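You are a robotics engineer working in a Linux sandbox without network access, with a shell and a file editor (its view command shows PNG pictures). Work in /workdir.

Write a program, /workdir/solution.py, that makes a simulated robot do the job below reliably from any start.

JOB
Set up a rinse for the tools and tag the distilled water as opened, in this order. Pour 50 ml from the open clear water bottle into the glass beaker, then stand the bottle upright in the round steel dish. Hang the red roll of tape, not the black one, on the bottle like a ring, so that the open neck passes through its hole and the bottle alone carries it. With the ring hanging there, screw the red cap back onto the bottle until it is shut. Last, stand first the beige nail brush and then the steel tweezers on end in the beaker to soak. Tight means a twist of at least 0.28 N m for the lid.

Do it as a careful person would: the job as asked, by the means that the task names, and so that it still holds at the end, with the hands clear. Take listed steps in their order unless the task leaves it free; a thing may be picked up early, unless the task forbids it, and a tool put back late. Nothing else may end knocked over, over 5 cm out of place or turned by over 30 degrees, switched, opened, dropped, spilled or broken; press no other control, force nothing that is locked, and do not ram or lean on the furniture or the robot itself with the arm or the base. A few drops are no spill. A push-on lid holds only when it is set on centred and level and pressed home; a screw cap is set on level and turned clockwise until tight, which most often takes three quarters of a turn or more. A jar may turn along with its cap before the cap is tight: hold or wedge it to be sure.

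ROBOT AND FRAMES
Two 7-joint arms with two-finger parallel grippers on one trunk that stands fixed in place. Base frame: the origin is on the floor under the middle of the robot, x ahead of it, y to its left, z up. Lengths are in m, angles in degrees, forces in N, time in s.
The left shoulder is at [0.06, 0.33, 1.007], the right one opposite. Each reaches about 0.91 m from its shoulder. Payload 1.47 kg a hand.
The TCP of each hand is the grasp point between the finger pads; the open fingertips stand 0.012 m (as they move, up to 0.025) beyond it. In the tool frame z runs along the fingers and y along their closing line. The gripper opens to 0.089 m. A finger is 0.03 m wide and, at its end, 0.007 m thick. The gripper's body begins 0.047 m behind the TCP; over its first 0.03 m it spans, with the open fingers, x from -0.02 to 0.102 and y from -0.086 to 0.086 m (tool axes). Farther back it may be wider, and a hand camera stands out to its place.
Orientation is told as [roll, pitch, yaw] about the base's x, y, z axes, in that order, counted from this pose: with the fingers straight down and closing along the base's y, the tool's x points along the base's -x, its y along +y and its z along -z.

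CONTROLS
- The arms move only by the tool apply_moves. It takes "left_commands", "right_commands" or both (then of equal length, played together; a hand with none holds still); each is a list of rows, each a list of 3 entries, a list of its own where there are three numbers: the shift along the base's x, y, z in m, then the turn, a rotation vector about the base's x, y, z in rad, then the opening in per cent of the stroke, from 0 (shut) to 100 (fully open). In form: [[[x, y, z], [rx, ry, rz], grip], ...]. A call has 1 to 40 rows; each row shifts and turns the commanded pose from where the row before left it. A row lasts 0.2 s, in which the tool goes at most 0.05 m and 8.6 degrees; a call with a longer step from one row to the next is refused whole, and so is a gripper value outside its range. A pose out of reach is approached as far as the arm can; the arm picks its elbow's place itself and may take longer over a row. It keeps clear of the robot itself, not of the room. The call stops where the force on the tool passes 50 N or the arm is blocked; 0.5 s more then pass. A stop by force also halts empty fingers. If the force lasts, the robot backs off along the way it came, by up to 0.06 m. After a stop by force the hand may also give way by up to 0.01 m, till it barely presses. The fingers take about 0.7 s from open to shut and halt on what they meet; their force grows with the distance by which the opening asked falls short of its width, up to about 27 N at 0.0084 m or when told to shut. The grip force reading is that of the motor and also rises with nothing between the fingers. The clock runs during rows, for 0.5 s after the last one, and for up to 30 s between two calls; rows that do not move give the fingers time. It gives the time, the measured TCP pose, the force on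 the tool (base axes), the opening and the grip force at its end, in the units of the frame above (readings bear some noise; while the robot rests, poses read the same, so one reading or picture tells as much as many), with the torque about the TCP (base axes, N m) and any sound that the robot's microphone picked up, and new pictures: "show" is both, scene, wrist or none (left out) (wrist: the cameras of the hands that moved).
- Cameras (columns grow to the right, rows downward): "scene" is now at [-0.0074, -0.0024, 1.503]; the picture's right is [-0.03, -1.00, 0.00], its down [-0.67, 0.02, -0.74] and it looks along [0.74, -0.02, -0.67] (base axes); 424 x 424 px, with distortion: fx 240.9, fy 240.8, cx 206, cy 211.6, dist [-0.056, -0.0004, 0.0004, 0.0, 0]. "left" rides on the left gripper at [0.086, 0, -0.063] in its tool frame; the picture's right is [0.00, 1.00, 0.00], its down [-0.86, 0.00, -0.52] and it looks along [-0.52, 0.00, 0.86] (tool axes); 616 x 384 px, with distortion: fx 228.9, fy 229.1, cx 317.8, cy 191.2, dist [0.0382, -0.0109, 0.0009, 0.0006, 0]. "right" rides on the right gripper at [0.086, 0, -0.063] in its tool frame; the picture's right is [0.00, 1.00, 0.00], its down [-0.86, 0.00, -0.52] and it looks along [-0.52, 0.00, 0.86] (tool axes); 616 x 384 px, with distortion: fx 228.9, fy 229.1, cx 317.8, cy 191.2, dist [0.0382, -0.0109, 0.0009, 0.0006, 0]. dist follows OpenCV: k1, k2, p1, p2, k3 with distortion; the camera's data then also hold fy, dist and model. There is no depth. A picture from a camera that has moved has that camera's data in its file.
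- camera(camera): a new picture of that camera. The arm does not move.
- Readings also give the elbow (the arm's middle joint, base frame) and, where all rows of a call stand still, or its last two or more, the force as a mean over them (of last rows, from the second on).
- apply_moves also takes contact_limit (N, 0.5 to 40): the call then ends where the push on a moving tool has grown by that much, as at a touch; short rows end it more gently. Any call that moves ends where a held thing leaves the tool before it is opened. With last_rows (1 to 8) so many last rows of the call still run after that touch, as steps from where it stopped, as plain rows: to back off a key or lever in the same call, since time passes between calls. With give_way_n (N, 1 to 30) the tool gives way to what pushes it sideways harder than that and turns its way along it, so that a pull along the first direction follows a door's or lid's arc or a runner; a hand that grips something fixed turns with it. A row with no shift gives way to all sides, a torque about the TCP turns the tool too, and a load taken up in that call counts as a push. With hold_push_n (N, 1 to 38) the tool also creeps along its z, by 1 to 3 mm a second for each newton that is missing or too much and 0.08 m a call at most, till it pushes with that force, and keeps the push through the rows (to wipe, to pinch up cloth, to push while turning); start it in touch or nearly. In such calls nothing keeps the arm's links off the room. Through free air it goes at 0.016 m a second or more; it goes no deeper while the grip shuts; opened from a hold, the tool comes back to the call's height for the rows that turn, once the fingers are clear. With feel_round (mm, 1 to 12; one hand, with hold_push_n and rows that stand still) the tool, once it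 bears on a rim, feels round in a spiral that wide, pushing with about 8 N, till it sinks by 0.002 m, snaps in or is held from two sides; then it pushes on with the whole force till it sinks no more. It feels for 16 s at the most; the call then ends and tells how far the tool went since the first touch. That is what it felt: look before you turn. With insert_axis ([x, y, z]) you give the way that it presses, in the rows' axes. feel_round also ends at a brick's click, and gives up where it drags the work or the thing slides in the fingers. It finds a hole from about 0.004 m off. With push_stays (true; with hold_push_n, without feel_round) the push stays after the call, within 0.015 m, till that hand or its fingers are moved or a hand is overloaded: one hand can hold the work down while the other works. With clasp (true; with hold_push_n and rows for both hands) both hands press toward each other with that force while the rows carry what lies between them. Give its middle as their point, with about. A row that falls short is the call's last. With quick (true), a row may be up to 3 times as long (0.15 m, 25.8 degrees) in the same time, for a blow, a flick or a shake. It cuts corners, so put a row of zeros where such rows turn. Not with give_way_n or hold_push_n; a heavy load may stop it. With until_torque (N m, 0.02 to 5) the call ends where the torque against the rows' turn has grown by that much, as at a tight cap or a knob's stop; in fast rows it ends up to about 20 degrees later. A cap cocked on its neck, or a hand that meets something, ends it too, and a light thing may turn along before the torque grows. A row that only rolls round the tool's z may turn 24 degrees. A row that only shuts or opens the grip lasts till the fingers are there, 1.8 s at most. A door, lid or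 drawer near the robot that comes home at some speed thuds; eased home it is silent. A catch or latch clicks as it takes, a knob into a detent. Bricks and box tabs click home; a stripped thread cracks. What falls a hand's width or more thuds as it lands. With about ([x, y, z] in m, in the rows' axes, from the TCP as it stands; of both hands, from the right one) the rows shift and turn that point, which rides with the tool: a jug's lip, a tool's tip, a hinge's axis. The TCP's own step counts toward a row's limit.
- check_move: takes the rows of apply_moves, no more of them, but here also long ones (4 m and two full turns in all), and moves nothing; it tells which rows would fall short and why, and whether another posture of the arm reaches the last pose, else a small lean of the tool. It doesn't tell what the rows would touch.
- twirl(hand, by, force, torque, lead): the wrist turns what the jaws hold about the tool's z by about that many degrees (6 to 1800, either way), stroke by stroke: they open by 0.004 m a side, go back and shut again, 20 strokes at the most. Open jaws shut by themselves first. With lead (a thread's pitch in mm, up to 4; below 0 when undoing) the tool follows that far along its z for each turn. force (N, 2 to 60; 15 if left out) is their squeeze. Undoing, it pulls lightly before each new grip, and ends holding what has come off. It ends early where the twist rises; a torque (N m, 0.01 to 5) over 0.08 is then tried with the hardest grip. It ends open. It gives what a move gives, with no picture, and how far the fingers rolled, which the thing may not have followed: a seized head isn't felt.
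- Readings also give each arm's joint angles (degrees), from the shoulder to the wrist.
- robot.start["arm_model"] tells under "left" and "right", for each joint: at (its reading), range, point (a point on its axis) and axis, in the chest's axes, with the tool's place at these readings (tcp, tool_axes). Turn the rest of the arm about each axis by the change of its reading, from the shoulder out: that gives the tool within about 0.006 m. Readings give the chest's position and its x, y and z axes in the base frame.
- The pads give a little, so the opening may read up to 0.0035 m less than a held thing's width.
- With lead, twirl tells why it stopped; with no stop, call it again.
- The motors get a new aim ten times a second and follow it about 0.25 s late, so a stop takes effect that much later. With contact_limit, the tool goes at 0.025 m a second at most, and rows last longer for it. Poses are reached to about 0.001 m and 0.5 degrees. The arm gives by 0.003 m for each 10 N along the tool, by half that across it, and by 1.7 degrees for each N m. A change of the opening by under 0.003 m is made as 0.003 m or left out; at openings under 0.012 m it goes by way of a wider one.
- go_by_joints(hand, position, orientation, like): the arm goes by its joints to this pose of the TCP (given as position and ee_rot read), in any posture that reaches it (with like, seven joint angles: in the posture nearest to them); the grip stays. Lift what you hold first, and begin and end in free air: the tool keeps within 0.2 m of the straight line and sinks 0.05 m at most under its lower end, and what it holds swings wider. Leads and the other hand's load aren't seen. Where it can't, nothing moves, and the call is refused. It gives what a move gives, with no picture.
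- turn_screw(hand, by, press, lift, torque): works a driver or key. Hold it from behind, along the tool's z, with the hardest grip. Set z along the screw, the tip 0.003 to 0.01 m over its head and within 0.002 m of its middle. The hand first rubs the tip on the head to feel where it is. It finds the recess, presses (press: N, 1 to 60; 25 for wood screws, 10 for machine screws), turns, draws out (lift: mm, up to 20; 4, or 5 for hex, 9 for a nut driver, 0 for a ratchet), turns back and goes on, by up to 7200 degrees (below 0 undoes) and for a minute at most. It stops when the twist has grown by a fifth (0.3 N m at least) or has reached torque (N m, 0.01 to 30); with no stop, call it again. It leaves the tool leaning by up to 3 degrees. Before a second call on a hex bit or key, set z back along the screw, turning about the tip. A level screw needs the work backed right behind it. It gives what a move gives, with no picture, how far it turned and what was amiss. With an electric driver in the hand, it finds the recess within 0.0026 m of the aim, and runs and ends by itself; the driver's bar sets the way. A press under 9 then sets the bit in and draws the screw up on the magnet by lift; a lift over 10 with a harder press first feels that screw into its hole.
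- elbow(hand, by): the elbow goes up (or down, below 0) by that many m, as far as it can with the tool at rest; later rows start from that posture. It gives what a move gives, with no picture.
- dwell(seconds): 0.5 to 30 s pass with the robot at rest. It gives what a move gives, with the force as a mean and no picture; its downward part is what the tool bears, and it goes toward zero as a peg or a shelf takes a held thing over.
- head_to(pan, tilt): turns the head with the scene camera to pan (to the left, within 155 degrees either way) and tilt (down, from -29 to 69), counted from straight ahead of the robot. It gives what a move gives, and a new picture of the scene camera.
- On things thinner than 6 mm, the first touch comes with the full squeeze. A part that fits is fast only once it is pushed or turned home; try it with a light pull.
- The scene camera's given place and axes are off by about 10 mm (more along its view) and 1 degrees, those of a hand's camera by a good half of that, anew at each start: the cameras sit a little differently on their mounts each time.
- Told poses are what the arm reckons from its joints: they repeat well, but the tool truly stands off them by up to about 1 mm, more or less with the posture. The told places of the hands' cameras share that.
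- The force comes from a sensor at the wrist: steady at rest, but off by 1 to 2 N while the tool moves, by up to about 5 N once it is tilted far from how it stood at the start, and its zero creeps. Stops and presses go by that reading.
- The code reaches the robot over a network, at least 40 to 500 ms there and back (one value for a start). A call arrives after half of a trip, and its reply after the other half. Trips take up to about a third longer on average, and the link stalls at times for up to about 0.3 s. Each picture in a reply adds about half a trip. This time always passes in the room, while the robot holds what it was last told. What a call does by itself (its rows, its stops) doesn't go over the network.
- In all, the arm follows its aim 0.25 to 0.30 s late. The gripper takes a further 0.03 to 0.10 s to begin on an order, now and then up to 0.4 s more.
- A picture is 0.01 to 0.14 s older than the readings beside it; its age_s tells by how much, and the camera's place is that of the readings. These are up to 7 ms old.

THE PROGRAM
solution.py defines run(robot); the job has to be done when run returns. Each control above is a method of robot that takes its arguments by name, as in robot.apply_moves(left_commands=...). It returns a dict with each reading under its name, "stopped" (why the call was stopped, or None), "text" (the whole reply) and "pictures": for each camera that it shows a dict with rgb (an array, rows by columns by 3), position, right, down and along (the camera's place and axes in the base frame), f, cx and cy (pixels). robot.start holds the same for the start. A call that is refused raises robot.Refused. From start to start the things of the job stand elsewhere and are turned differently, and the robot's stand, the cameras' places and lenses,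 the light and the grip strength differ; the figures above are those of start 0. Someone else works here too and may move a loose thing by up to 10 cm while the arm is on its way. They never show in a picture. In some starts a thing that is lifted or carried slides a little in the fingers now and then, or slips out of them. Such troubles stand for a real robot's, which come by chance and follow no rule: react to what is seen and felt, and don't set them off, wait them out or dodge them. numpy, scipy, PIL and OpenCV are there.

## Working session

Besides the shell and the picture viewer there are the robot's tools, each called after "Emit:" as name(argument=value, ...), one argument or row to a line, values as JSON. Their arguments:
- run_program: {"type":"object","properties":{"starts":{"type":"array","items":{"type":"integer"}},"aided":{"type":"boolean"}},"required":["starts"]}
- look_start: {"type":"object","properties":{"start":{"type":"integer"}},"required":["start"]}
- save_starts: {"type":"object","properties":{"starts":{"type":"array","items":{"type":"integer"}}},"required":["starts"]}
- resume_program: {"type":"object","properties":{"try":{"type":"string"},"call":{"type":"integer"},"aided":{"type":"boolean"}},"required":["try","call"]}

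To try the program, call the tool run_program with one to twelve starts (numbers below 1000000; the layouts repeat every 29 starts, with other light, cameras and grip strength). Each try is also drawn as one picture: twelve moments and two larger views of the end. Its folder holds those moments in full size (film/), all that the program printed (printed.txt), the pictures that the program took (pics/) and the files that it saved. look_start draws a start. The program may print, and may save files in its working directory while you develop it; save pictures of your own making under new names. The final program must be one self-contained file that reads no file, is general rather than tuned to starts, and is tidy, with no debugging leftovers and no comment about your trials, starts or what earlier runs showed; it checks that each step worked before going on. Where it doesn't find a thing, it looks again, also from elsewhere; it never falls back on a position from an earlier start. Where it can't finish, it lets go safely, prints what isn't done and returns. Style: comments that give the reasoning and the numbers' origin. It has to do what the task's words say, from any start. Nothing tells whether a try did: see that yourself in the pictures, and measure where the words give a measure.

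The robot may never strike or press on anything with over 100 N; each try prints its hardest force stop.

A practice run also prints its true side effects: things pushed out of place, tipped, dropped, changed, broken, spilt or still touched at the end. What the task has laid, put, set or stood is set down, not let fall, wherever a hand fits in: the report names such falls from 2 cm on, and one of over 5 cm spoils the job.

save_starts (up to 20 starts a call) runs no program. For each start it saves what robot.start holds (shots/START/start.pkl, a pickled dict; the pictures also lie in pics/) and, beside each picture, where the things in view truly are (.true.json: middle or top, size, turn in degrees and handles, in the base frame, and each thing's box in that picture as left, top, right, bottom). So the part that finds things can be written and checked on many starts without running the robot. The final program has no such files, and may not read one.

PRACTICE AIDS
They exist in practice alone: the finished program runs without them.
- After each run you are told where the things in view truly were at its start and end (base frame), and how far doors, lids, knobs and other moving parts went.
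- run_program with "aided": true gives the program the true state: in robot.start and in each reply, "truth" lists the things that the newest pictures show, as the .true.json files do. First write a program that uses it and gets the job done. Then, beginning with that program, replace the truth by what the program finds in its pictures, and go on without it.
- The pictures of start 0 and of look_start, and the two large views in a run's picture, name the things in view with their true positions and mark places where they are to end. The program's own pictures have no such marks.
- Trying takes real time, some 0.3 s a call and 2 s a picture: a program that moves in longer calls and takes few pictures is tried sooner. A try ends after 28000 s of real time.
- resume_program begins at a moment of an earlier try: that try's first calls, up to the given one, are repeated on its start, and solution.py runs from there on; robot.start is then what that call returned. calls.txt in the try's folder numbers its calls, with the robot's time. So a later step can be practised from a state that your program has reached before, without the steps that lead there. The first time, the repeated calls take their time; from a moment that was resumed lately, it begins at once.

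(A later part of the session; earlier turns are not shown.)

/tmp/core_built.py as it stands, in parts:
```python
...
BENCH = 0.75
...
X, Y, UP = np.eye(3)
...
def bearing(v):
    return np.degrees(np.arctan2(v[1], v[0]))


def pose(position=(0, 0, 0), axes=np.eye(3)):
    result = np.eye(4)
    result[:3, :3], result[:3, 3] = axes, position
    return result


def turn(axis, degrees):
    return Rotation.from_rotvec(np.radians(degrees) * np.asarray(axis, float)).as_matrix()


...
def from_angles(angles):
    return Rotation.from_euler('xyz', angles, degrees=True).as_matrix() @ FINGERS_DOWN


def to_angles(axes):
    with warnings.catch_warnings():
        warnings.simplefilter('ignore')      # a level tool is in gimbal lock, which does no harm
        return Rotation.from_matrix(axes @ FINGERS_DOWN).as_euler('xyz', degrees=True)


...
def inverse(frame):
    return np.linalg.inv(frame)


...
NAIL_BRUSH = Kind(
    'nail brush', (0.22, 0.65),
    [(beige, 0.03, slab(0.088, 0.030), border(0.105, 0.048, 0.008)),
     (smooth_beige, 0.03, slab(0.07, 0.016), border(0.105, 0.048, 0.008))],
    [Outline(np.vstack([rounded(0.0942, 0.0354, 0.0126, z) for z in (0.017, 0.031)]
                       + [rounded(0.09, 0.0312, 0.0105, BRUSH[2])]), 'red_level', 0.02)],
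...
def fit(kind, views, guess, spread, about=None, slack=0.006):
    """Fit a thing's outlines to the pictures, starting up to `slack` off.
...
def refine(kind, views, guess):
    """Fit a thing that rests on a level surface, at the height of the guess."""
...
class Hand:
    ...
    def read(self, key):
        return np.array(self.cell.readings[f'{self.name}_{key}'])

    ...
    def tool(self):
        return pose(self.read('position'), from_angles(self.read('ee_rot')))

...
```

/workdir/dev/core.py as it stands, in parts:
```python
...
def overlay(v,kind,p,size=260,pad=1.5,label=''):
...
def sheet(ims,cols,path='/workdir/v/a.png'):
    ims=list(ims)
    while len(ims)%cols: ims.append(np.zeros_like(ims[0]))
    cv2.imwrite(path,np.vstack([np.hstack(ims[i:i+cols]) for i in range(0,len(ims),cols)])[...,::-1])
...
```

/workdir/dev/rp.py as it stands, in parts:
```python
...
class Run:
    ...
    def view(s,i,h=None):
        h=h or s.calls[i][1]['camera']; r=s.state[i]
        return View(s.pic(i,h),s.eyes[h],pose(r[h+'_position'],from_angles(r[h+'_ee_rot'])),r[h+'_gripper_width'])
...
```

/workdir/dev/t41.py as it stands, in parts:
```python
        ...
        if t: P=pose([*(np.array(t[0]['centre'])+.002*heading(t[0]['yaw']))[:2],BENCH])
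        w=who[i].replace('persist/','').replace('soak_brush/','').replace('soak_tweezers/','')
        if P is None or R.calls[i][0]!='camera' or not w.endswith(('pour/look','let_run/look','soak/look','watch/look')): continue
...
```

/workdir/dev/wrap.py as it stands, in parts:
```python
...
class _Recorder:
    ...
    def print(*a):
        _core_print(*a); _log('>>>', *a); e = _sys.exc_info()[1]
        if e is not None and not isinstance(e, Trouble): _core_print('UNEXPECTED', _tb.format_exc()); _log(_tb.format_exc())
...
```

View /workdir/v/a.png

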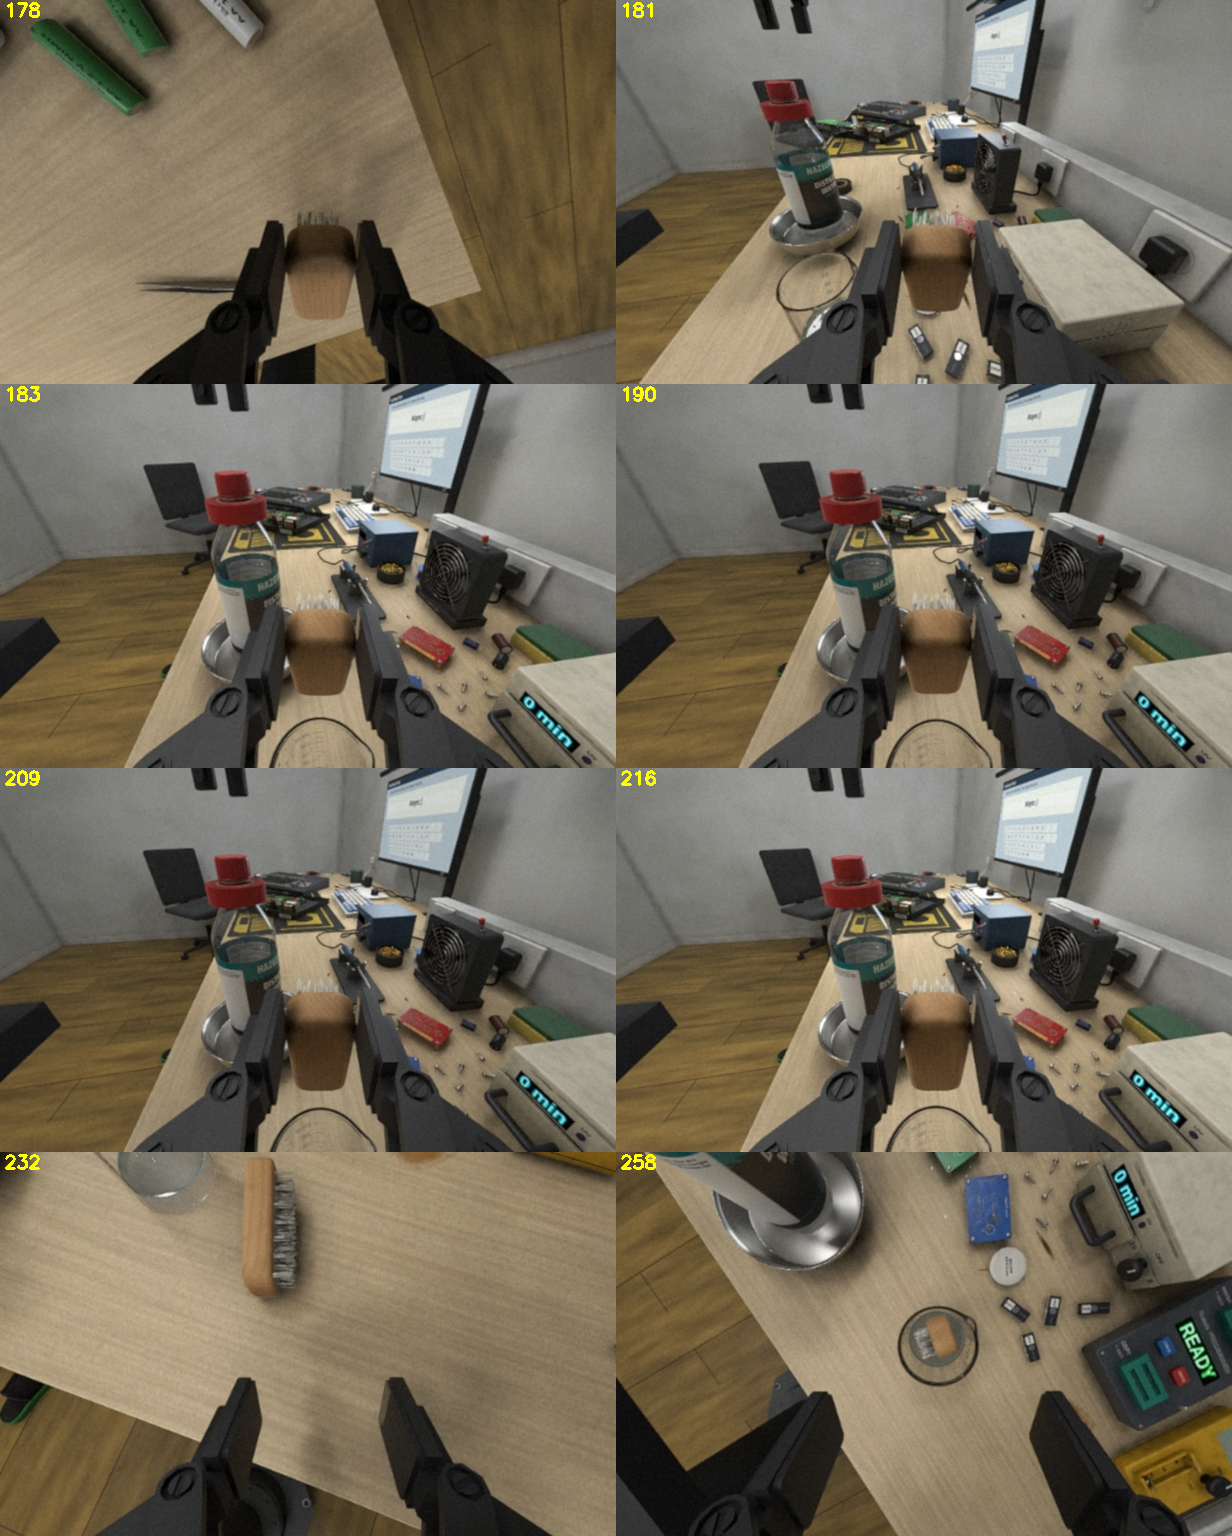

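```bash
cd /workdir; awk '/soak_brush/{f=1} f{print}' runs/031_start352/log.txt | grep -v "cand\|weight\|can_reach" | sed 's/persist\///; s/ q\[[^]]*\]//' | cut -c1-120 | sed -n 1,22p; cat dev/rp.py; sed -n 1,200p src/c_find.py
```

```text
169 310.2 soak_brush/soak/take/reach_for/close_in/park/go/move l (560.1,440.4,1100.2) x^89.9 w59.5 F[0.4,-0.4,-0.4]
171 314.7 soak_brush/soak/take/reach_for/close_in/go/move r (620.5,-472.7,928.0) x^88.1 w60.1 F[0.0,0.6,0.3]
172 0.0 soak_brush/soak/take/reach_for/close_in/look right
      fit nail brush 1.00 at (585.6,-453.2,767.0) lean 0.0 d(-3.2,-0.6,0.0)
173 316.5 soak_brush/soak/take/reach_for/close_in/move r (619.7,-472.1,826.3) x^87.9 w60.1 F[-0.4,0.8,-0.4]
174 0.0 soak_brush/soak/take/reach_for/close_in/look right
      fit nail brush 0.99 at (586.4,-453.7,767.0) lean 0.0 d(0.8,-0.5,0.0)
175 319.4 soak_brush/soak/take/reach_for/close_in/touch r (622.4,-474.6,778.1) x^87.8 w60.1 F[-0.1,0.0,0.4]
176 320.6 soak_brush/soak/take/lift/seize/move r (622.4,-473.8,778.1) x^87.8 w35.7 F[0.2,0.0,0.1]
177 322.0 soak_brush/soak/take/lift/back_out/move r (621.7,-473.7,832.8) x^87.8 w36.0 F[0.1,0.4,-0.8]
178 0.0 soak_brush/soak/take/lift/look right
      fit nail brush 0.00 at (585.7,-453.6,821.7) lean 0.0 d(0.0,-0.0,0.0)
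      fit nail brush 0.07 at (585.8,-452.8,827.7) lean 0.0 d(0.1,0.8,6.0)
      fit nail brush 0.00 at (585.7,-453.6,821.7) lean 0.0 d(0.0,-0.0,0.0)
180 328.3 soak_brush/soak/go/move r (737.1,-25.5,952.6) x^2.1 w36.0 F[0.1,0.0,-0.7]
181 0.0 soak_brush/soak/look right
      fit nail brush 0.00 at (739.5,-14.7,911.3) lean 89.9 d(0.0,-0.0,-0.0)
      fit nail brush 0.06 at (740.7,-9.5,920.2) lean 89.9 d(1.1,5.3,8.9)
      fit nail brush 0.06 at (740.3,-9.3,912.6) lean 94.5 d(0.8,5.4,2.6)
      fit beaker 0.77 at (637.0,90.6,845.0) lean 0.0 d(1.7,-0.1,0.0)
182 330.8 soak_brush/soak/move r (633.8,84.6,952.7) x^2.1 w36.0 F[0.2,0.5,-0.8]
183 0.0 soak_brush/soak/look right
from core import *
class Run:
    def __init__(s,d):
        s.d=d=d if d.startswith('/') else '/workdir/runs/'+d; s.calls=pickle.load(open(d+'/calls.pkl','rb')); s.eyes={h:Eye() for h in HANDS}; s.state=[]; cur={}
        for n,a,r in s.calls:
            if isinstance(r,dict): cur={**cur,**r}
            s.state.append(cur)
        try: cal=pickle.load(open(d+'/cal.pkl','rb'))
        except FileNotFoundError:
            V=[s.view(i,h) for i in range(5) for h in HANDS]; calibrate(V); learn_wood(V); cal={h:(e.mount,e.wood) for h,e in s.eyes.items()}; pickle.dump(cal,open(d+'/cal.pkl','wb'))
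        for h in HANDS: s.eyes[h].mount,s.eyes[h].wood=cal[h]
    def file(s,i,h):
        idx=[j for j,c in enumerate(s.calls) if isinstance(c[2],dict) and h in (c[2].get('pictures') or {})]
        F=sorted(glob.glob(f'{s.d}/pics/*_{h}.png')); assert len(F)==len(idx),(len(F),len(idx)); return F[idx.index(i)]
    def pic(s,i,h): return dict(s.calls[i][2]['pictures'][h],rgb=cv2.imread(s.file(i,h))[...,::-1].copy())
    def view(s,i,h=None):
        h=h or s.calls[i][1]['camera']; r=s.state[i]
        return View(s.pic(i,h),s.eyes[h],pose(r[h+'_position'],from_angles(r[h+'_ee_rot'])),r[h+'_gripper_width'])
    def looks(s): return [i for i,c in enumerate(s.calls) if c[0]=='camera']
    def truth(s,i,k):
        tt=[t for t in tr(s.calls[i][2]) if t['name']==NAMES[k] and not(k is TAPE and t['yaw']==-90.0)]
        return tt[0] if tt else None
    def place(s,i,k):
        t=s.truth(i,k)
        if t is None: return None
        if k in (BEAKER,DISH): return pose([*t['top'][:2],BENCH])
        return pose(np.array(t['centre'])-[0,0,t['size'][2]/2],turn(UP,t['yaw']*k.long))
def whos(R):
    log=open(R.d+'/log.txt').read().split('\n'); return {int(l.split()[0]):l.split()[2] for l in log if l[:1].isdigit() and len(l.split())>2}

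# ------------------------------------------------------------------------------ finding things
# A thing is found in two steps. Its cues are correlated with a map of the bench, made from all
# views at the cue's height; then its outlines are fitted to the edges in each picture.

def ramp(value, low, high):
    return np.clip((value - low) / (high - low), 0, 1)


# Against the bench's colour, red things have a redness near 0.5, the label's stripe -0.5 and the
# brush 0.13. Steel has a yellowness near -0.1, the brush 0.12 and the floor over 0.2.
def red(view):
    return ramp(view.redness, 0.2, 0.35)


def dark_red(view):
    """The cap's inside has 0.4 to 0.6 of the red that the wood has; its top has 0.9 or more."""
    level = cv2.blur(view.colour[..., 0], (3, 3))
    dark = ramp(-level / (cv2.dilate(level, np.ones((25, 25))) + 0.05), -0.75, -0.6)
    return cv2.erode(dark * ramp(view.redness, 0.08, 0.2), np.ones((4, 4)))      # less its shaded side


def thin_red(view):
    return cv2.dilate(ramp(view.redness, 0.1, 0.22), np.ones((3, 3)))


def thin_teal(view):
    return cv2.dilate(ramp(-view.redness, 0.11, 0.2), np.ones((3, 3)))


def steel(view):
    return ramp(-view.yellowness, 0.03, 0.07) * ramp(-abs(view.redness), -0.16, -0.11)


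def black(view):
    """Black tape has the tint of steel, and half the brightness of wood."""
    return steel(view) * ramp(-view.grey, -0.8, -0.65)


def beige(view):
    return (ramp(view.redness, 0.04, 0.08) * ramp(-view.redness, -0.28, -0.21)
            * ramp(view.redness - view.yellowness, -0.1, -0.05))


def bristly(view):
    return ramp(cv2.blur(view.thin_dark, (5, 5)), 0.025, 0.06)


def smooth_beige(view):
    return beige(view) * (1 - bristly(view))


def streak(view):
    return ramp(view.thin_dark, 0.05, 0.25)


def bare(view):
    tint = np.maximum(abs(view.redness), abs(view.yellowness))
    return ramp(-tint, -0.06, -0.035) * ramp(view.grey, 0.35, 0.5) * (1 - streak(view))


def ring(inner, outer):
    return lambda u, v: (np.hypot(u, v) >= inner) & (np.hypot(u, v) <= outer)


def slab(length, width, aside=0.0):
    return lambda u, v: (abs(u) <= length / 2) & (abs(v - aside) <= width / 2)


def border(length, width, thickness):
    return lambda u, v: (slab(length + 2 * thickness, width + 2 * thickness)(u, v)
                         & ~slab(length, width)(u, v))


def cylinder(radius, low, top):
    return np.vstack([circle(radius, low), circle(radius, top)])


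def rounded(length, width, radius, z):
    arc = circle(radius, z, 20) @ turn(UP, 9)
    return arc + np.sign(arc) * [length / 2 - radius, width / 2 - radius, 0]


@dataclass(eq=False)
class Outline:
    """The silhouette of a convex body, as an edge or as a line in one of a View's images."""
    body: np.ndarray
    image: str
    contrast: float          # the least that counts; below 0 where the image rises outward
    search: callable = edge_offsets
    tolerance: float = 0.0012
    hidden_by: np.ndarray = None    # another convex body; the part that it overlaps is left out
    steepest: float = 90.0          # degrees over the thing's own level from which it still shows


@dataclass(eq=False)
class Kind:
    name: str
    least: tuple             # the cue score and the outline support that it must reach
    cues: list               # (feature, height, a region that has it, a region that has not)
    outlines: list
    columns: list            # what it fills when it stands: (place along its x, radius, height)
    spheres: list = ()       # what it fills when it is carried
    shading: tuple = ()      # for want of outlines: an image, and how dark and wide it shows along its x
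    long: bool = False       # whether it has a heading, along its x
    lopsided: bool = False   # whether its cues differ between its left and its right
    steep: int = 1           # 1 if it shows best from above, -1 if aslant
    leftmost: float = 1.0    # the y beyond which the hand that needs it could not take it

    @property
    def radius(self):
        return max(abs(x) + radius for x, radius, _ in self.columns)

    @property
    def body(self):
        return self.outlines[0].body


def red_body(radius, low, top, **more):
    return Outline(cylinder(radius, low, top), 'red_level', 0.05, **more)


# The red outlines show up to 1 mm inside the true size, as the sides shade off toward them.
BOTTLE = Kind(
    'bottle', (0.17, 0.5),
    [(thin_red, COLLAR_TOP - 0.001, ring(0.014, 0.018), ring(0.026, 0.032)),
     (thin_teal, LABEL_TOP - 0.002, ring(0.035, 0.040), ring(0.054, 0.060))],
    [red_body(COLLAR_R, COLLAR_LOW, COLLAR_TOP, hidden_by=cylinder(0.0155, COLLAR_TOP + 0.002, BOTTLE_H)),
     # The label's top edge has its teal inside on the far half, and outside on the near half.
     # From above, the bottle's shoulder refracts it out of sight.
     *(Outline(circle(LABEL_R, LABEL_TOP, 60), 'red_level', side * 0.02, steepest=62,
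               hidden_by=cylinder(LABEL_R, LABEL_TOP + side * 0.005, LABEL_TOP + side * 0.03))
       for side in (-1, 1))],
    [(0, BOTTLE_R, 0.18), (0, TAPE_R, 0.225), (0, CAP_R, BOTTLE_H + 0.006)],
    [[0, 0, h, BOTTLE_R] for h in (0.04, 0.07, 0.1, 0.13, SHOULDER_H)]
    + [[0, 0, 0.195, 0.023], [0, 0, 0.226, 0.018]] + [[*p, 0.01] for p in circle(0.029, 0.01, 8)],
    steep=-1)
BEAKER = Kind(
    'beaker', (0.25, 0.65),
    [(streak, BEAKER_H, ring(0.033, 0.036), ring(0.026, 0.030)),
     (streak, BEAKER_H, ring(0.033, 0.036), ring(0.040, 0.044))],
    [Outline(np.vstack([circle(0.0348, BEAKER_H), circle(0.0344, 0.093), [0.0384, 0, 0.094]]),
             'grey', 0.15, line_offsets, tolerance=0.0025)],                     # rim and spout
    [(0, BEAKER_R + 0.003, BEAKER_H)])
DISH = Kind(
    'dish', (0.3, 0.55),
    [(steel, DISH_H - 0.01, ring(0, 0.064), ring(0.082, 0.095))],
    [Outline(circle(DISH_R, DISH_H, 60), 'warm_level', -0.03)],
    [(0, DISH_R, DISH_H)])
TAPE = Kind(
    'red tape', (0.2, 0.55),
    [(red, TAPE_H, ring(0.023, 0.029), ring(0, 0.015)),
     (red, TAPE_H, ring(0.023, 0.029), ring(0.046, 0.052))],
    [red_body(0.0306, 0.0005, TAPE_H), Outline(circle(TAPE_CORE_R, TAPE_H), 'red_level', -0.05)],
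    [(0, TAPE_R, TAPE_H)],
    [[*p, 0.011] for p in circle(0.022, TAPE_H / 2, 8)])
BLACK_TAPE = replace(                                        # it is only ever in the way
    TAPE, name='black tape', least=(0.4, 0.55),
    cues=[(black, *cue[1:]) for cue in TAPE.cues],
    outlines=[Outline(TAPE.body, 'grey', -0.1), Outline(circle(TAPE_CORE_R, TAPE_H), 'grey', 0.1)])
CAP = Kind(
    'cap', (0.35, 0.55),
    [(red, CAP_H, ring(0, 0.015), ring(0.023, 0.029))],
    [Outline(np.vstack([circle(0.017), circle(0.0161, 0.0208), circle(0.0151, CAP_H)]),
             'red_level', 0.05)],
    [(0, CAP_R, CAP_H)],
    [[0, 0, CAP_H / 2, 0.019]])
NAIL_BRUSH = Kind(
    'nail brush', (0.22, 0.65),
    [(beige, 0.03, slab(0.088, 0.030), border(0.105, 0.048, 0.008)),
     (smooth_beige, 0.03, slab(0.07, 0.016), border(0.105, 0.048, 0.008))],
    [Outline(np.vstack([rounded(0.0942, 0.0354, 0.0126, z) for z in (0.017, 0.031)]
                       + [rounded(0.09, 0.0312, 0.0105, BRUSH[2])]), 'red_level', 0.02)],
    [(x, 0.02, BRUSH[2]) for x in (-0.03, -0.01, 0.01, 0.03)],
    [[x, 0, BRUSH[2] / 2, 0.021] for x in (-0.03, -0.01, 0.01, 0.03)], long=True)
STEEL_TWEEZERS = Kind(                                       # their x points to the tips
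    'tweezers', (0.4, 0.68),
    [(streak, 0.004, slab(0.1, 0.007), border(0.14, 0.02, 0.006)),
     (bare, 0.004, slab(0.1, 0.008, 0.015), slab(0.1, 0.005)),
     (bare, 0.004, slab(0.1, 0.008, -0.015), slab(0.1, 0.005))],
    [],
    [(x, 0.008, TWEEZERS[2]) for x in np.linspace(-0.055, 0.055, 8)],
    [[x, 0, TWEEZERS[2] / 2, 0.007] for x in np.linspace(-0.054, 0.054, 7)],
    ('shade', [0.26, 0.43, 0.44, 0.33, 0.11], [3.8, 4.4, 5.1, 5.8, 6.4]), long=True, leftmost=0.25)
KINDS = (BOTTLE, BEAKER, DISH, TAPE, CAP, NAIL_BRUSH, STEEL_TWEEZERS, BLACK_TAPE)


def turned_over(kind, axes, height, cues, **more):
    """How a thing looks when it lies turned about its middle, with that at this height."""
    frame = pose(height * UP, axes) @ pose(-kind.columns[0][2] / 2 * UP)
    outline = replace(kind.outlines[0], body=apply(frame, kind.body))
    return replace(kind, cues=cues, outlines=[outline], **more)


# After a fall the brush may lie on its back, or on its side: leaning on its bristles, or square.
# Either way it fills the same room and can be taken as it is. The round things have to be set up.
BRUSH_ON_BACK = turned_over(NAIL_BRUSH, turn(X, 180), BRUSH[2] / 2,
                            [(beige, 0.014, slab(0.088, 0.030), border(0.105, 0.048, 0.008)),
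                             (bristly, 0.025, slab(0.07, 0.016), border(0.125, 0.07, 0.008))])
BRUSH_ON_SIDE = [turned_over(NAIL_BRUSH, turn(X, roll), BRUSH[2] / 2,
```

```bash
cd /workdir; sed -n 200,460p src/c_find.py; cat dev/core.py | head -50
```

```text
BRUSH_ON_SIDE = [turned_over(NAIL_BRUSH, turn(X, roll), BRUSH[2] / 2,
                             [(beige, 0.03, slab(0.086, 0.014, -0.006), border(0.105, 0.056, 0.008)),
                              (bristly, 0.022, slab(0.074, 0.012, 0.012), slab(0.08, 0.01, -0.007))],
                             lopsided=True) for roll in (77, 90)]
TAPE_ON_EDGE = turned_over(TAPE, turn(Y, 90), TAPE_R,
                           [(red, TAPE_R, slab(0.016, 0.056), border(0.04, 0.08, 0.008))], long=True)
CAP_ON_SIDE = turned_over(CAP, turn(Y, 90), 0.0165,
                          [(red, CAP_R, slab(0.02, 0.03), border(0.034, 0.046, 0.006))], long=True)
CAP_ON_HEAD = turned_over(CAP, turn(Y, 180), CAP_H / 2,
                          [(dark_red, CAP_H, ring(0, 0.013), ring(0.023, 0.029))], least=(0.22, 0.55))
FLAT_TWEEZERS = replace(STEEL_TWEEZERS, least=(0.3, 0.68),
                        cues=[(steel, 0.004, slab(0.09, 0.006), border(0.14, 0.016, 0.006))],
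                        shading=('warmth', [0.3, 0.3, 0.3, 0.26, 0.12], [3.1, 3.7, 3.7, 2.6, 2.1]))
GUISES = {NAIL_BRUSH: (NAIL_BRUSH, BRUSH_ON_BACK, *BRUSH_ON_SIDE), TAPE: (TAPE, TAPE_ON_EDGE),
          CAP: (CAP, CAP_ON_SIDE, CAP_ON_HEAD), STEEL_TWEEZERS: (STEEL_TWEEZERS, FLAT_TWEEZERS)}

CELL = 0.002
MOVED = 0.015                                                # three times what a slanting view may be off
REACH = np.array([[0.36, -0.76], [0.88, 0.76]])              # the area in which the hands can work


def bench_map(views, feature, height, area):
    """A feature on a level plane, averaged over the views, and where it was seen at all."""
    columns, rows = np.ceil((area[1] - area[0]) / CELL).astype(int)
    cells = np.array([[CELL, 0, area[0, 0]], [0, CELL, area[0, 1]], [0, 0, height], [0, 0, 1]])
    grid = np.stack([*np.meshgrid(np.arange(columns), np.arange(rows)),
                     np.ones((rows, columns))], -1).astype(np.float32)
    total, weights = np.zeros((2, rows, columns), np.float32)
    for view in views:
        warp = view.lens @ inverse(view.camera)[:3] @ cells
        value, clear = (cv2.warpPerspective(image, warp, (columns, rows),
                                            flags=cv2.INTER_LINEAR | cv2.WARP_INVERSE_MAP)
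                        for image in (feature(view), view.clear))
        depth = grid @ warp[2].astype(np.float32)
        weight = clear * (depth > 0.02) / np.maximum(depth, 0.1) ** 2     # near views are sharper
        total += value * weight
        weights += weight
    return total / (weights + 1e-6), (weights > 0.5).astype(np.float32)


def candidates(kind, views, area, floor=BENCH, count=3):
    """The poses within the area at which the kind's cues fit best, with their scores."""
    area = np.minimum(area, [1, kind.leftmost]) + [[-0.1], [0.1]]
    maps = {cue[:2]: None for cue in kind.cues}
    for feature, height in maps:
        value, seen = bench_map(views, feature, floor + height, area)
        maps[feature, height] = value / np.maximum(cv2.blur(seen, (15, 15)), 0.6)
    x, y = np.meshgrid(*[np.arange(-48, 49) * CELL] * 2)
    headings, scores = np.arange(0, 360 if kind.lopsided else 180, 6) if kind.long else [0], []
    for angle in headings:
        c, s, _ = heading(angle)
        score = 1.0
        for feature, height, *regions in kind.cues:
            has, lacks = (region(c * x + s * y, c * y - s * x) for region in regions)
            kernel = (has / has.sum() - lacks / lacks.sum()).astype(np.float32)
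            rim = min(np.argmax(kernel.any(0)), np.argmax(kernel.any(1)),
                      np.argmax(kernel.any(0)[::-1]), np.argmax(kernel.any(1)[::-1]))
            contrast = cv2.filter2D(maps[feature, height], -1, kernel[rim:97 - rim, rim:97 - rim])
            score = score * np.maximum(contrast[50:-50, 50:-50], 0)
        scores.append(score)
    best, which = np.max(scores, 0) ** (1 / len(kind.cues)), np.argmax(scores, 0)
    found = []
    for _ in range(count):
        row, column = np.unravel_index(np.argmax(best), best.shape)
        place = area[0] + 0.1 + CELL * np.array([column, row])
        found.append((best[row, column], pose([*place, floor], turn(UP, headings[which[row, column]]))))
        cv2.circle(best, (int(column), int(row)), 20, -1, -1)
    return found


def silhouette(view, body):
    """Points along the outline that a convex body shows, their pixels and outward normals."""
    # The outline is taken in a camera turned toward the body, as part of it may be out of view.
    eye = view.camera[:3, 3]
    local = (body - eye) @ axes_from(body.mean(0) - eye, view.camera[:3, 0])
    flat = view.lens[0, 0] * local[:, :2] / np.maximum(local[:, 2:], 0.005)
    a = cv2.convexHull(flat.astype(np.float32), returnPoints=False)[:, 0]
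    b = np.roll(a, -1)
    lengths = np.linalg.norm(flat[b] - flat[a], axis=1)
    ends = np.cumsum(lengths)
    marks = np.linspace(0, ends[-1], int(np.clip(ends[-1] / 3, 24, 100)), endpoint=False)
    side = np.searchsorted(ends, marks, 'right')
    edges = body[b[side]] - body[a[side]]
    points = body[b[side]] - ((ends[side] - marks) / lengths[side])[:, None] * edges
    pixels = view.project(points)
    return points, pixels, unit(view.project(points + 0.01 * edges) - pixels)[:, ::-1] * [1, -1]


def sight(view, outline, place, slack):
    """Look for an outline in a picture, up to `slack` from where it should be.

    Returns its visible points, the pixels found for them, their normals times the trust in each,
    and three amounts of outline: that found in its place, that visible, and the least worth trusting.
    """
    points, pixels, normals = silhouette(view, apply(place, outline.body))
    depth = apply(inverse(view.camera), points)[:, 2]
    visible = (depth > 0.02) & (np.min([sample(view.clear, pixels + d * normals)[:, 0]
                                        for d in (-2, 2)], 0) > 0.99)
    if outline.hidden_by is not None:
        hull = cv2.convexHull(view.project(apply(place, outline.hidden_by)).astype(np.float32))
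        visible &= [cv2.pointPolygonTest(hull, tuple(p), False) < 0 for p in pixels]
    toward_camera = unit(apply(inverse(place), view.camera[:3, 3]) - outline.body.mean(0))
    if not visible.any() or toward_camera[2] > heading(outline.steepest)[1]:
        return None
    whole, points, pixels, normals = len(points), points[visible], pixels[visible], normals[visible]
    scale = view.lens[0, 0] / depth[visible]                             # px to the metre
    reach = round(np.clip(max(slack, outline.tolerance, 0.002) * scale.mean(), 2.5, 25) * 2) / 2
    image = np.sign(outline.contrast, dtype=np.float32) * getattr(view, outline.image)
    offsets, strength = outline.search(image, pixels, normals, reach, scale)
    found = strength > abs(outline.contrast)
    trust = found / np.sqrt(1 + (offsets / (0.35 * reach)) ** 2)
    hits = found & (abs(offsets) < np.maximum(1.5, outline.tolerance * scale))
    return (points, pixels + offsets[:, None] * normals, normals * trust[:, None],
            scale.mean() * np.array([hits.sum(), len(hits), min(0.3 * whole, 13)]))


def fit(kind, views, guess, spread, about=None, slack=0.006):
    """Fit a thing's outlines to the pictures, starting up to `slack` off.

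    `spread` is how far the pose may differ from the guess (shifts, then turns in rad) in the
    frame `about`. Returns the pose and the share of the visible outline that was found on it.
    """
    about = guess if about is None else about
    x = np.zeros(6)

    def changed(x):
        return about @ nudge(x) @ inverse(about) @ guess

    for share in (1, 0.6, 0.3, 0.15, 0):
        now = changed(x)
        sightings = [(view, *seen) for view in views for outline in kind.outlines
                     for seen in [sight(view, outline, now, slack * share)] if seen]
        if not sightings:
            return guess, 0.0
        x = gauss_newton(lambda x: np.concatenate(
            [((view.project(apply(changed(x) @ inverse(now), points)) - target) * normals).sum(1)
             for view, points, target, normals, _ in sightings]), x, np.maximum(spread, 1e-6))
    hits, shown, least = np.array([seen[-1] for seen in sightings]).T
    return changed(x), hits.sum() / max(shown.sum(), least.max())


def match_tweezers(kind, views, guess):
    """Place the tweezers by their shade, as their thin shiny arms have no outline to rely on.

    They show as a dark spindle that begins abruptly at the closed end and fades toward the tips.
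    Returns the pose and a support: the tweezers correlate with that spindle by 0.95 or more,
    other thin dark things by 0.92 at the most.
    """
    u, v = np.meshgrid(np.arange(-100, 101), np.arange(-40, 41))         # mm along and across
    points = apply(guess, np.stack([u, v, np.full(u.shape, 4)], -1) / 1000)
    total, weights = np.zeros((2, *u.shape), np.float32)
    image, darkness, width = kind.shading
    for view in views:
        pixels = view.project(points)
        shade = cv2.GaussianBlur(sample(getattr(view, image), pixels), (0, 0), 1)
        around = cv2.morphologyEx(shade, cv2.MORPH_CLOSE, np.ones((25, 1)))
        on_wood = ramp(around / max(np.median(around[30:-30]), 0.05), 0.6, 0.8)   # not beyond its edge
        weight = (cv2.erode(sample(view.clear, pixels), np.ones((5, 5)))
                  / np.linalg.norm(view.camera[:3, 3] - guess[:3, 3]) ** 4)
        total += weight * on_wood * np.clip((around - shade) / (abs(around) + 0.05), 0, 0.7)
        weights += weight
    u, v, found = u[20:-20, 25:-25], v[20:-20, 25:-25], []
    stations = [-56, -28, 0, 28, 56]
    for angle in [*range(-10, 11), *range(170, 191)]:
        c, s, _ = heading(angle)
        along, across = c * u + s * v, c * v - s * u
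        spindle = (np.interp(along, [-65, *stations, 64], [0, *darkness, 0])
                   * np.exp(-0.5 * (across / np.interp(along, stations, width)) ** 2)).astype(np.float32)
        likeness = cv2.matchTemplate(total / (weights + 1e-6), spindle, cv2.TM_CCOEFF_NORMED)
        _, best, _, (column, row) = cv2.minMaxLoc(likeness)
        found.append((best, angle, (column - 25) / 1000, (row - 20) / 1000))
    best, angle, x, y = max(found)
    return guess @ pose([x, y, 0], turn(UP, angle)), ramp(best, 0.8, 1)


def follow_collar(view, bottle):
    """Slide a held bottle to where its collar shows: a red band, edge-on and close to the camera.

    The band's row gives its height, and its width its distance, each to some 2 mm.
    """
    bottle = bottle @ pose(axes=turn(UP, bearing(-apply(inverse(bottle), view.camera[:3, 3]))))
    shifts = np.stack(np.meshgrid(np.arange(-18, 18), np.arange(-4, 4, 0.5), np.arange(-60, 10, 0.5)), -1)
    shifts = shifts.reshape(-1, 140, 1, 3) / 1000
    pink = cv2.GaussianBlur(ramp(view.redness, 0.04, 0.14), (0, 0), 1.5)     # highlights pale the red

    def cover(radius, heights, angles):
        points = np.array([radius * heading(a) + h * UP for h in heights for a in angles])
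        pixels = np.maximum(view.project(apply(bottle, points + shifts)), 0)     # it may leave the picture
        return sample(pink, pixels).reshape(-1, len(points))

    def outline(out):
        edges = cover(COLLAR_R, (COLLAR_LOW - out, COLLAR_TOP + out), range(135, 226, 18)).mean(1)
        ends = [cover(COLLAR_R + out, np.linspace(COLLAR_LOW, COLLAR_TOP, 5), [side]).max(1)
                for side in (105, 255)]
        return 0.6 * edges + 0.2 * sum(ends)

    scores = outline(-0.0007) - outline(0.0007) - 8 * abs(shifts[..., 0].ravel())
    return bottle @ pose(shifts.reshape(-1, 3)[np.argmax(scores)] * (scores.max() > 0.25))


def follow_label(view, bottle):
    """Swing a held bottle about its collar, along its x, until the far side of its label's top fits."""
    collar = pose(COLLAR_LOW * UP)
    swung = [bottle @ collar @ pose(axes=turn(Y, a)) @ inverse(collar) for a in np.arange(-12, 12, 0.25)]
    edge = np.array([LABEL_R * heading(a) + LABEL_TOP * UP for a in range(-70, 71, 5)])
    over, under = (sample(view.red_level, view.project(np.array([apply(p, edge + d * UP) for p in swung])))
                   for d in (0.001, -0.001))
    scores = ramp(over - under, 0, 0.05).mean(1)
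    return swung[np.argmax(scores)] if scores.max() > 0.45 else bottle


def refine(kind, views, guess):
    """Fit a thing that rests on a level surface, at the height of the guess."""
    if kind.shading:
        return match_tweezers(kind, views, guess)
    place, support = fit(kind, views, guess, np.array([0.01, 0.01, 0, 0, 0, 0.1 * kind.long]))
    if kind is BEAKER and support > 0.2:         # its spout may point any way, and matters no further
        place, support = max((fit(kind, views, pose(guess[:3, 3], turn(UP, angle)),
                                  np.array([0.01, 0.01, 0, 0, 0, 0.1])) for angle in range(0, 360, 30)),
                             key=lambda fitted: fitted[1])
        place = pose(place[:3, 3])
    return place, support


def finds(kind, views, area, floor=BENCH):
    """The places at which both a kind's cues and its outlines are there, each with its merit."""
    for score, guess in candidates(kind, views, area, floor):
        if score > kind.least[0]:
            place, support = refine(kind, views, guess)
            if support > kind.least[1]:
                yield score * support, place


def find(kind, views, area, floor=BENCH, doubt=1):
    """Where the thing stands, or None. With `doubt`, its merit has to be so many times the least."""
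    merit, place = max(finds(kind, views, area, floor), key=lambda found: found[0], default=(0, None))
    return place if merit > doubt * np.prod(kind.least) else None


def track(kind, views, before, doubt=1):
    """Where a thing is that was last seen at `before`, or None."""
    place, support = refine(kind, views, before)
    if apart(place, before) > MOVED:             # an outline alone may have slid along the line of sight
        support = 0
    if support >= kind.least[1]:
        return place
    # Someone may move a thing by up to 10 cm. If it is nowhere else, a poor view of it will do.
    elsewhere = find(kind, views, before[:2, 3] + [[-0.13], [0.13]], before[2, 3], doubt)
    return place if elsewhere is None and support >= 0.7 * kind.least[1] else elsewhere


def bench_area(views):
    """The corners of the bench's front part, where there is bare wood and so room for things."""
    wood = bench_map(views, bare, BENCH, REACH)[0] > 0.5
    front = np.argmax(wood.mean(0) > 0.3)
    rows = np.nonzero(wood[:, front + 10:front + 100].mean(1) > 0.3)[0]
    low = REACH[0] + CELL * np.array([front, rows[0]])
    return np.array([low, [min(low[0] + 0.36, REACH[1, 0]), REACH[0, 1] + CELL * rows[-1]]])

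import glob,os,sys,pickle,time,json
_src=''.join(open(f).read() for f in sorted(glob.glob('/workdir/src/*.py')))
open(f'/tmp/cb{os.getpid()}','w').write(_src); os.replace(f'/tmp/cb{os.getpid()}','/tmp/core_built.py')
sys.path.insert(0,'/tmp')
from core_built import *
import core_built as C
np.set_printoptions(precision=2,suppress=True,linewidth=180)
def tr(rep):
    t=rep['truth']
    return t['things'] if isinstance(t,dict) else t
def mkviews(L,eyes=None):
    eyes=eyes or {h:Eye() for h in HANDS}
    return [View(r['pictures'][h],eyes[h],pose(r[h+'_position'],from_angles(r[h+'_ee_rot'])),r[h+'_gripper_width']) for r in L for h in HANDS],eyes
def survey_views(f):
    L=pickle.load(open(f,'rb')); V,eyes=mkviews(L); cal=pickle.load(open('/workdir/dev/cal2.pkl','rb'))
    key=[k for k in cal if k.split('/')[-2]==f.split('/')[-2]][0]
    for h in HANDS: eyes[h].mount,eyes[h].wood=cal[key][h]
    return L,V
NAMES={BOTTLE:'distilled water bottle',BEAKER:'beaker',DISH:'parts dish',TAPE:'insulating tape',CAP:'lid',NAIL_BRUSH:'nail brush',STEEL_TWEEZERS:'tweezers'}
def overlay(v,kind,p,size=260,pad=1.5,label=''):
    B=np.vstack([apply(p,o.body) for o in kind.outlines])
    uv=np.clip(v.project(B[apply(inverse(v.camera),B)[:,2]>0.015]),0,v.size)
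    if not len(uv) or np.ptp(uv,axis=0).max()<3: return np.zeros((size,size,3),np.uint8)
    c=(uv.min(0)+uv.max(0))/2; r=np.ptp(uv,axis=0).max()/2*pad; s=size/(2*r)
    M=np.array([[s,0,size/2-s*c[0]],[0,s,size/2-s*c[1]]]); im=cv2.warpAffine(v.rgb,M,(size,size),flags=cv2.INTER_CUBIC)
    for o in kind.outlines:
        for q in np.clip(silhouette(v,apply(p,o.body))[1],-999,1999): cv2.circle(im,tuple(((q@M[:,:2].T+M[:,2])*16).astype(int)),12,(0,255,0),-1,cv2.LINE_AA,4)
    cv2.putText(im,label,(2,12),0,0.4,(255,255,0)); return im
def sheet(ims,cols,path='/workdir/v/a.png'):
    ims=list(ims)
    while len(ims)%cols: ims.append(np.zeros_like(ims[0]))
    cv2.imwrite(path,np.vstack([np.hstack(ims[i:i+cols]) for i in range(0,len(ims),cols)])[...,::-1])
def true_pose(T,k,near=None):
    tt=[t for t in T if t['name']==NAMES[k] and (k is not TAPE or t['size'][0]>0.058)]
    if not tt: return None
    t=tt[0]; return pose([*t.get('centre',t.get('top'))[:2],BENCH],turn(UP,t['yaw']))
```

```bash
cd /workdir/dev; export OMP_NUM_THREADS=1 OPENBLAS_NUM_THREADS=1; cat > t140.py <<'E'
from rp import *
out=[]
for run,i0,i in (('031_start352',174,178),('031_start343',178,182)):
    R=Run(run)
    v0=R.view(i0); 
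    g=pose([0.5857,-0.4536,BENCH]) if '352' in run else pose([0.6467,-0.195,BENCH])
    best=max((refine(NAIL_BRUSH,[v0],g@pose(axes=turn(UP,a))) for a in range(0,180,8)),key=lambda f:f[1]); P=best[0]; print(best[1],P[:3,3],bearing(P[:3,0]))
    r=R.state[i-2]; T=pose(r['right_position'],from_angles(r['right_ee_rot'])); G=inverse(T)@P; print(G)
    v=R.view(i); out.append(overlay(v0,NAIL_BRUSH,P,400)); out.append(overlay(v,NAIL_BRUSH,v.tool@G,400,1.6))
    res=[]
    for pitch in range(-30,31,3):
        for dx in (-0.008,0,0.008):
          for dz in (-0.008,0,0.008):
            ab=v.tool@pose(0.012*UP)
            g=ab@pose([dx,0,dz],turn(Y,pitch))@inverse(ab)@v.tool@G
            p,s=fit(NAIL_BRUSH,[v],g,np.array([0.005,0.001,0.005,0,0.1,0]),ab,slack=0.008)
            res.append((s,pitch,p))
    res.sort(key=lambda r:-r[0])
    for s,pitch,p in res[:5]:
        d=inverse(v.tool@G)@p; print(round(s,2),pitch,d[:3,3]*1000,to_angles(d[:3,:3]@from_angles([0,0,0])))
    out.append(overlay(v,NAIL_BRUSH,res[0][2],400,1.6))
    print(R.eyes['right'].mount)
sheet(out,3)
E
python3 t140.py
```

```text
0.9898989898989901 [ 0.59 -0.45  0.75] 149.55841312756783
[[-1.   -0.    0.04 -0.04]
 [-0.    1.    0.    0.  ]
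 [-0.04  0.   -1.    0.03]
 [ 0.    0.    0.    1.  ]]
0.97 9 [ -9.23   1.47 -27.65] [-0.07 16.68  0.02]
0.97 12 [-10.1    1.59 -26.95] [-0.07 16.97  0.02]
0.97 9 [-10.25   1.59 -26.89] [-0.07 17.01  0.02]
0.97 21 [-10.35   1.6  -26.8 ] [-0.07 17.06  0.02]
0.97 24 [-10.34   1.59 -26.81] [-0.07 17.05  0.02]
[[ 1.   -0.   -0.   -0.  ]
 [ 0.    1.    0.01  0.  ]
 [ 0.   -0.01  1.    0.01]
 [ 0.    0.    0.    1.  ]]
1.0 [ 0.65 -0.19  0.75] 135.1717198936097
[[-1.   -0.    0.03 -0.04]
 [-0.    1.   -0.    0.  ]
 [-0.03 -0.   -1.    0.03]
 [ 0.    0.    0.    1.  ]]
1.0 -30 [ 1.96 -0.46 23.87] [  0.1  -27.92   0.07]
1.0 -30 [ 8.59 -0.41  6.55] [  0.05 -14.16   0.04]
1.0 -30 [-1.8  -0.38 29.09] [  0.11 -30.65   0.08]
1.0 -30 [ 0.45 -0.42 25.65] [  0.1  -28.53   0.08]
1.0 -30 [ 7.52 -0.34  6.22] [  0.05 -12.81   0.04]
[[ 1.    0.   -0.02  0.  ]
 [-0.    1.    0.   -0.  ]
 [ 0.02 -0.    1.    0.02]
 [ 0.    0.    0.    1.  ]]
```

View /workdir/v/a.png

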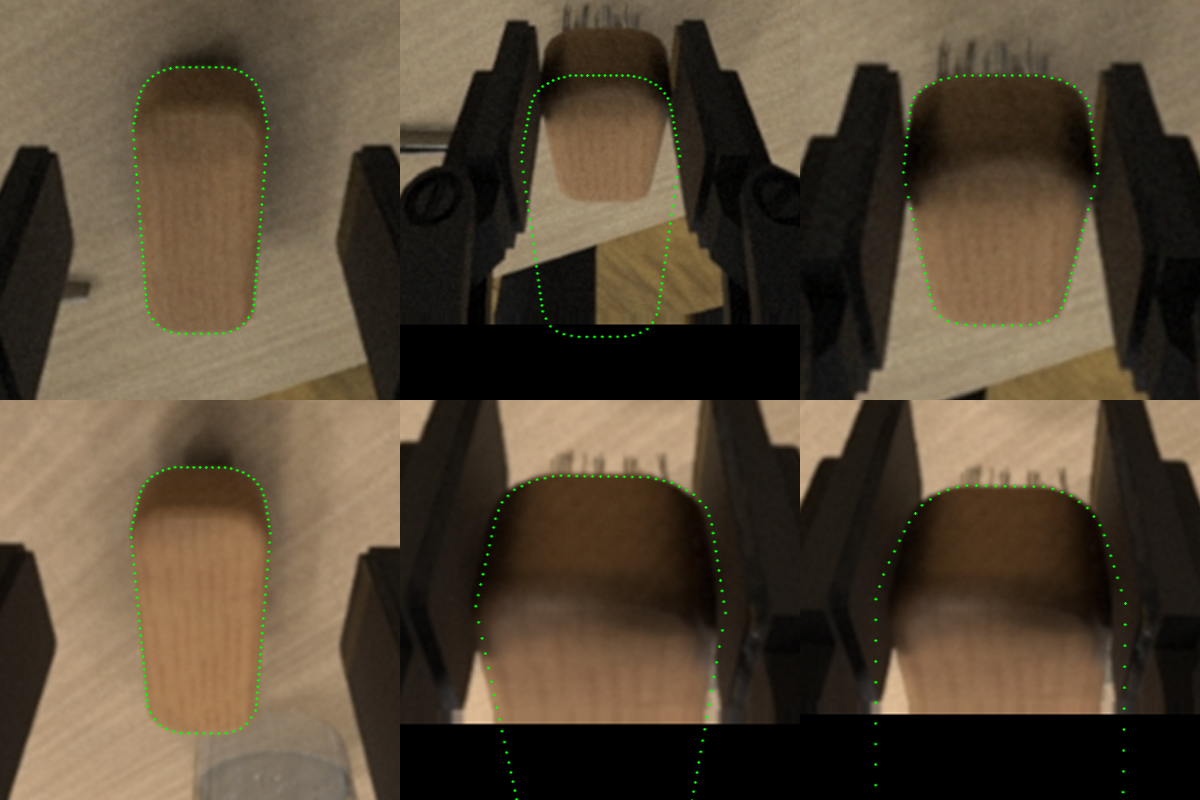

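```bash
cd /workdir/dev; cat > t141.py <<'E'
import glob,re,collections
S=collections.defaultdict(list)
for f in sorted(glob.glob('/workdir/runs/0[23]*/log.txt')):
    if int(f.split('/')[-2][:3])<20: continue
    L=open(f).read().split('\n')
    for i,l in enumerate(L):
        m=re.match(r'(\d+) \S+ (\S+)/look (\w+)',l)
        if not m: continue
        fits=[]
        for k in L[i+1:i+8]:
            if not k.startswith('      '): break
            mm=re.match(r'\s+fit (.+?) ([\d.]+) at .* lean ([\d.]+) d\((.*)\)',k)
            if mm: fits.append(mm.groups())
        if len(fits)>=3 and fits[0][0]==fits[1][0]==fits[2][0] and fits[0][0] in('nail brush','red tape','cap') and any(w in m.group(2) for w in('lift','soak/look','lower_on_neck','hang_tape/look','screw_cap/look')) or (len(fits)>=3 and m.group(2).endswith(('soak','hang_tape','screw_cap'))and fits[0][0]==fits[1][0]==fits[2][0]):
            if fits[0][0] in('nail brush','red tape','cap'):
                S[fits[0][0]].append((max(float(x[1]) for x in fits[:3]),float(fits[0][1]),f.split('/')[-2],m.group(1),m.group(2).split('/')[-1]))
for k,v in S.items():
    v.sort(); print(k,len(v),'moved',sum(x[1]<0.6 for x in v))
    for x in v[:22]: print('   ',x)
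E
python3 t141.py
```

```text
red tape 170 moved 4
    (0.84, 0.81, '026_start307', '102', 'lift')
    (0.96, 0.96, '020_start251', '106', 'lower_on_neck')
    (0.96, 0.96, '027_start309', '167', 'lower_on_neck')
    (0.96, 0.96, '029_start333', '124', 'lower_on_neck')
    (0.96, 0.96, '030_start325', '115', 'lower_on_neck')
    (0.97, 0.9, '029_start328', '129', 'lower_on_neck')
    (0.97, 0.95, '021_start260', '233', 'lower_on_neck')
    (0.97, 0.96, '021_start261', '214', 'lower_on_neck')
    (0.97, 0.97, '020_start249', '119', 'lower_on_neck')
    (0.97, 0.97, '027_start308', '131', 'lower_on_neck')
    (0.97, 0.97, '029_start326', '122', 'lower_on_neck')
    (0.97, 0.97, '029_start329', '122', 'lower_on_neck')
    (0.97, 0.97, '030_start334', '111', 'lower_on_neck')
    (0.97, 0.97, '031_start336', '122', 'lower_on_neck')
    (0.97, 0.97, '031_start350', '110', 'lower_on_neck')
    (0.98, 0.97, '029_start327', '111', 'lower_on_neck')
    (0.98, 0.98, '020_start257', '130', 'lower_on_neck')
    (0.98, 0.98, '025_start301', '124', 'lower_on_neck')
    (0.98, 0.98, '027_start311', '101', 'lower_on_neck')
    (0.98, 0.98, '029_start330', '123', 'lower_on_neck')
    (0.98, 0.98, '030_start337', '99', 'lower_on_neck')
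    (0.98, 0.98, '031_start351', '152', 'lower_on_neck')
cap 254 moved 18
    (0.56, 0.37, '026_start306', '90', 'lift')
    (0.59, 0.57, '026_start306', '75', 'lift')
    (0.6, 0.58, '026_start306', '105', 'lift')
    (0.63, 0.52, '027_start310', '155', 'lift')
    (0.77, 0.77, '021_start260', '259', 'lower_on_neck')
    (0.78, 0.06, '030_start336', '169', 'lower_on_neck')
    (0.78, 0.78, '021_start261', '240', 'lower_on_neck')
    (0.81, 0.79, '027_start311', '48', 'lift')
    (0.83, 0.79, '029_start323', '149', 'lower_on_neck')
    (0.84, 0.82, '031_start349', '173', 'lower_on_neck')
    (0.84, 0.84, '030_start339', '162', 'lower_on_neck')
    (0.85, 0.83, '030_start342', '141', 'lower_on_neck')
    (0.85, 0.84, '027_start309', '114', 'lift')
    (0.85, 0.85, '025_start302', '150', 'lower_on_neck')
    (0.85, 0.85, '029_start327', '137', 'lower_on_neck')
    (0.86, 0.62, '027_start311', '136', 'lift')
    (0.86, 0.86, '020_start254', '130', 'lower_on_neck')
    (0.87, 0.86, '030_start334', '137', 'lower_on_neck')
    (0.87, 0.87, '020_start249', '146', 'lower_on_neck')
    (0.87, 0.87, '021_start259', '235', 'lower_on_neck')
    (0.87, 0.87, '027_start308', '196', 'lower_on_neck')
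    (0.87, 0.87, '029_start330', '149', 'lower_on_neck')
nail brush 174 moved 65
    (0.02, 0.02, '031_start352', '216', 'soak')
    (0.05, 0.04, '031_start352', '190', 'soak')
    (0.05, 0.04, '031_start352', '209', 'soak')
    (0.06, 0.0, '031_start352', '181', 'soak')
    (0.06, 0.04, '031_start352', '195', 'soak')
    (0.07, 0.0, '031_start352', '178', 'lift')
    (0.08, 0.0, '031_start352', '183', 'soak')
    (0.08, 0.02, '031_start352', '188', 'soak')
    (0.12, 0.02, '031_start352', '197', 'soak')
    (0.18, 0.0, '031_start352', '214', 'soak')
    (0.21, 0.02, '031_start352', '207', 'soak')
    (0.54, 0.04, '020_start250', '200', 'soak')
    (0.77, 0.57, '020_start250', '197', 'lift')
    (0.77, 0.62, '020_start250', '202', 'soak')
    (0.85, 0.82, '029_start331', '172', 'soak')
    (0.86, 0.86, '031_start351', '201', 'soak')
    (0.87, 0.13, '030_start337', '147', 'soak')
    (0.88, 0.72, '029_start324', '172', 'soak')
    (0.9, 0.89, '025_start302', '173', 'soak')
    (0.9, 0.9, '020_start253', '154', 'lift')
    (0.91, 0.37, '025_start302', '171', 'soak')
    (0.91, 0.47, '029_start323', '167', 'lift')
```

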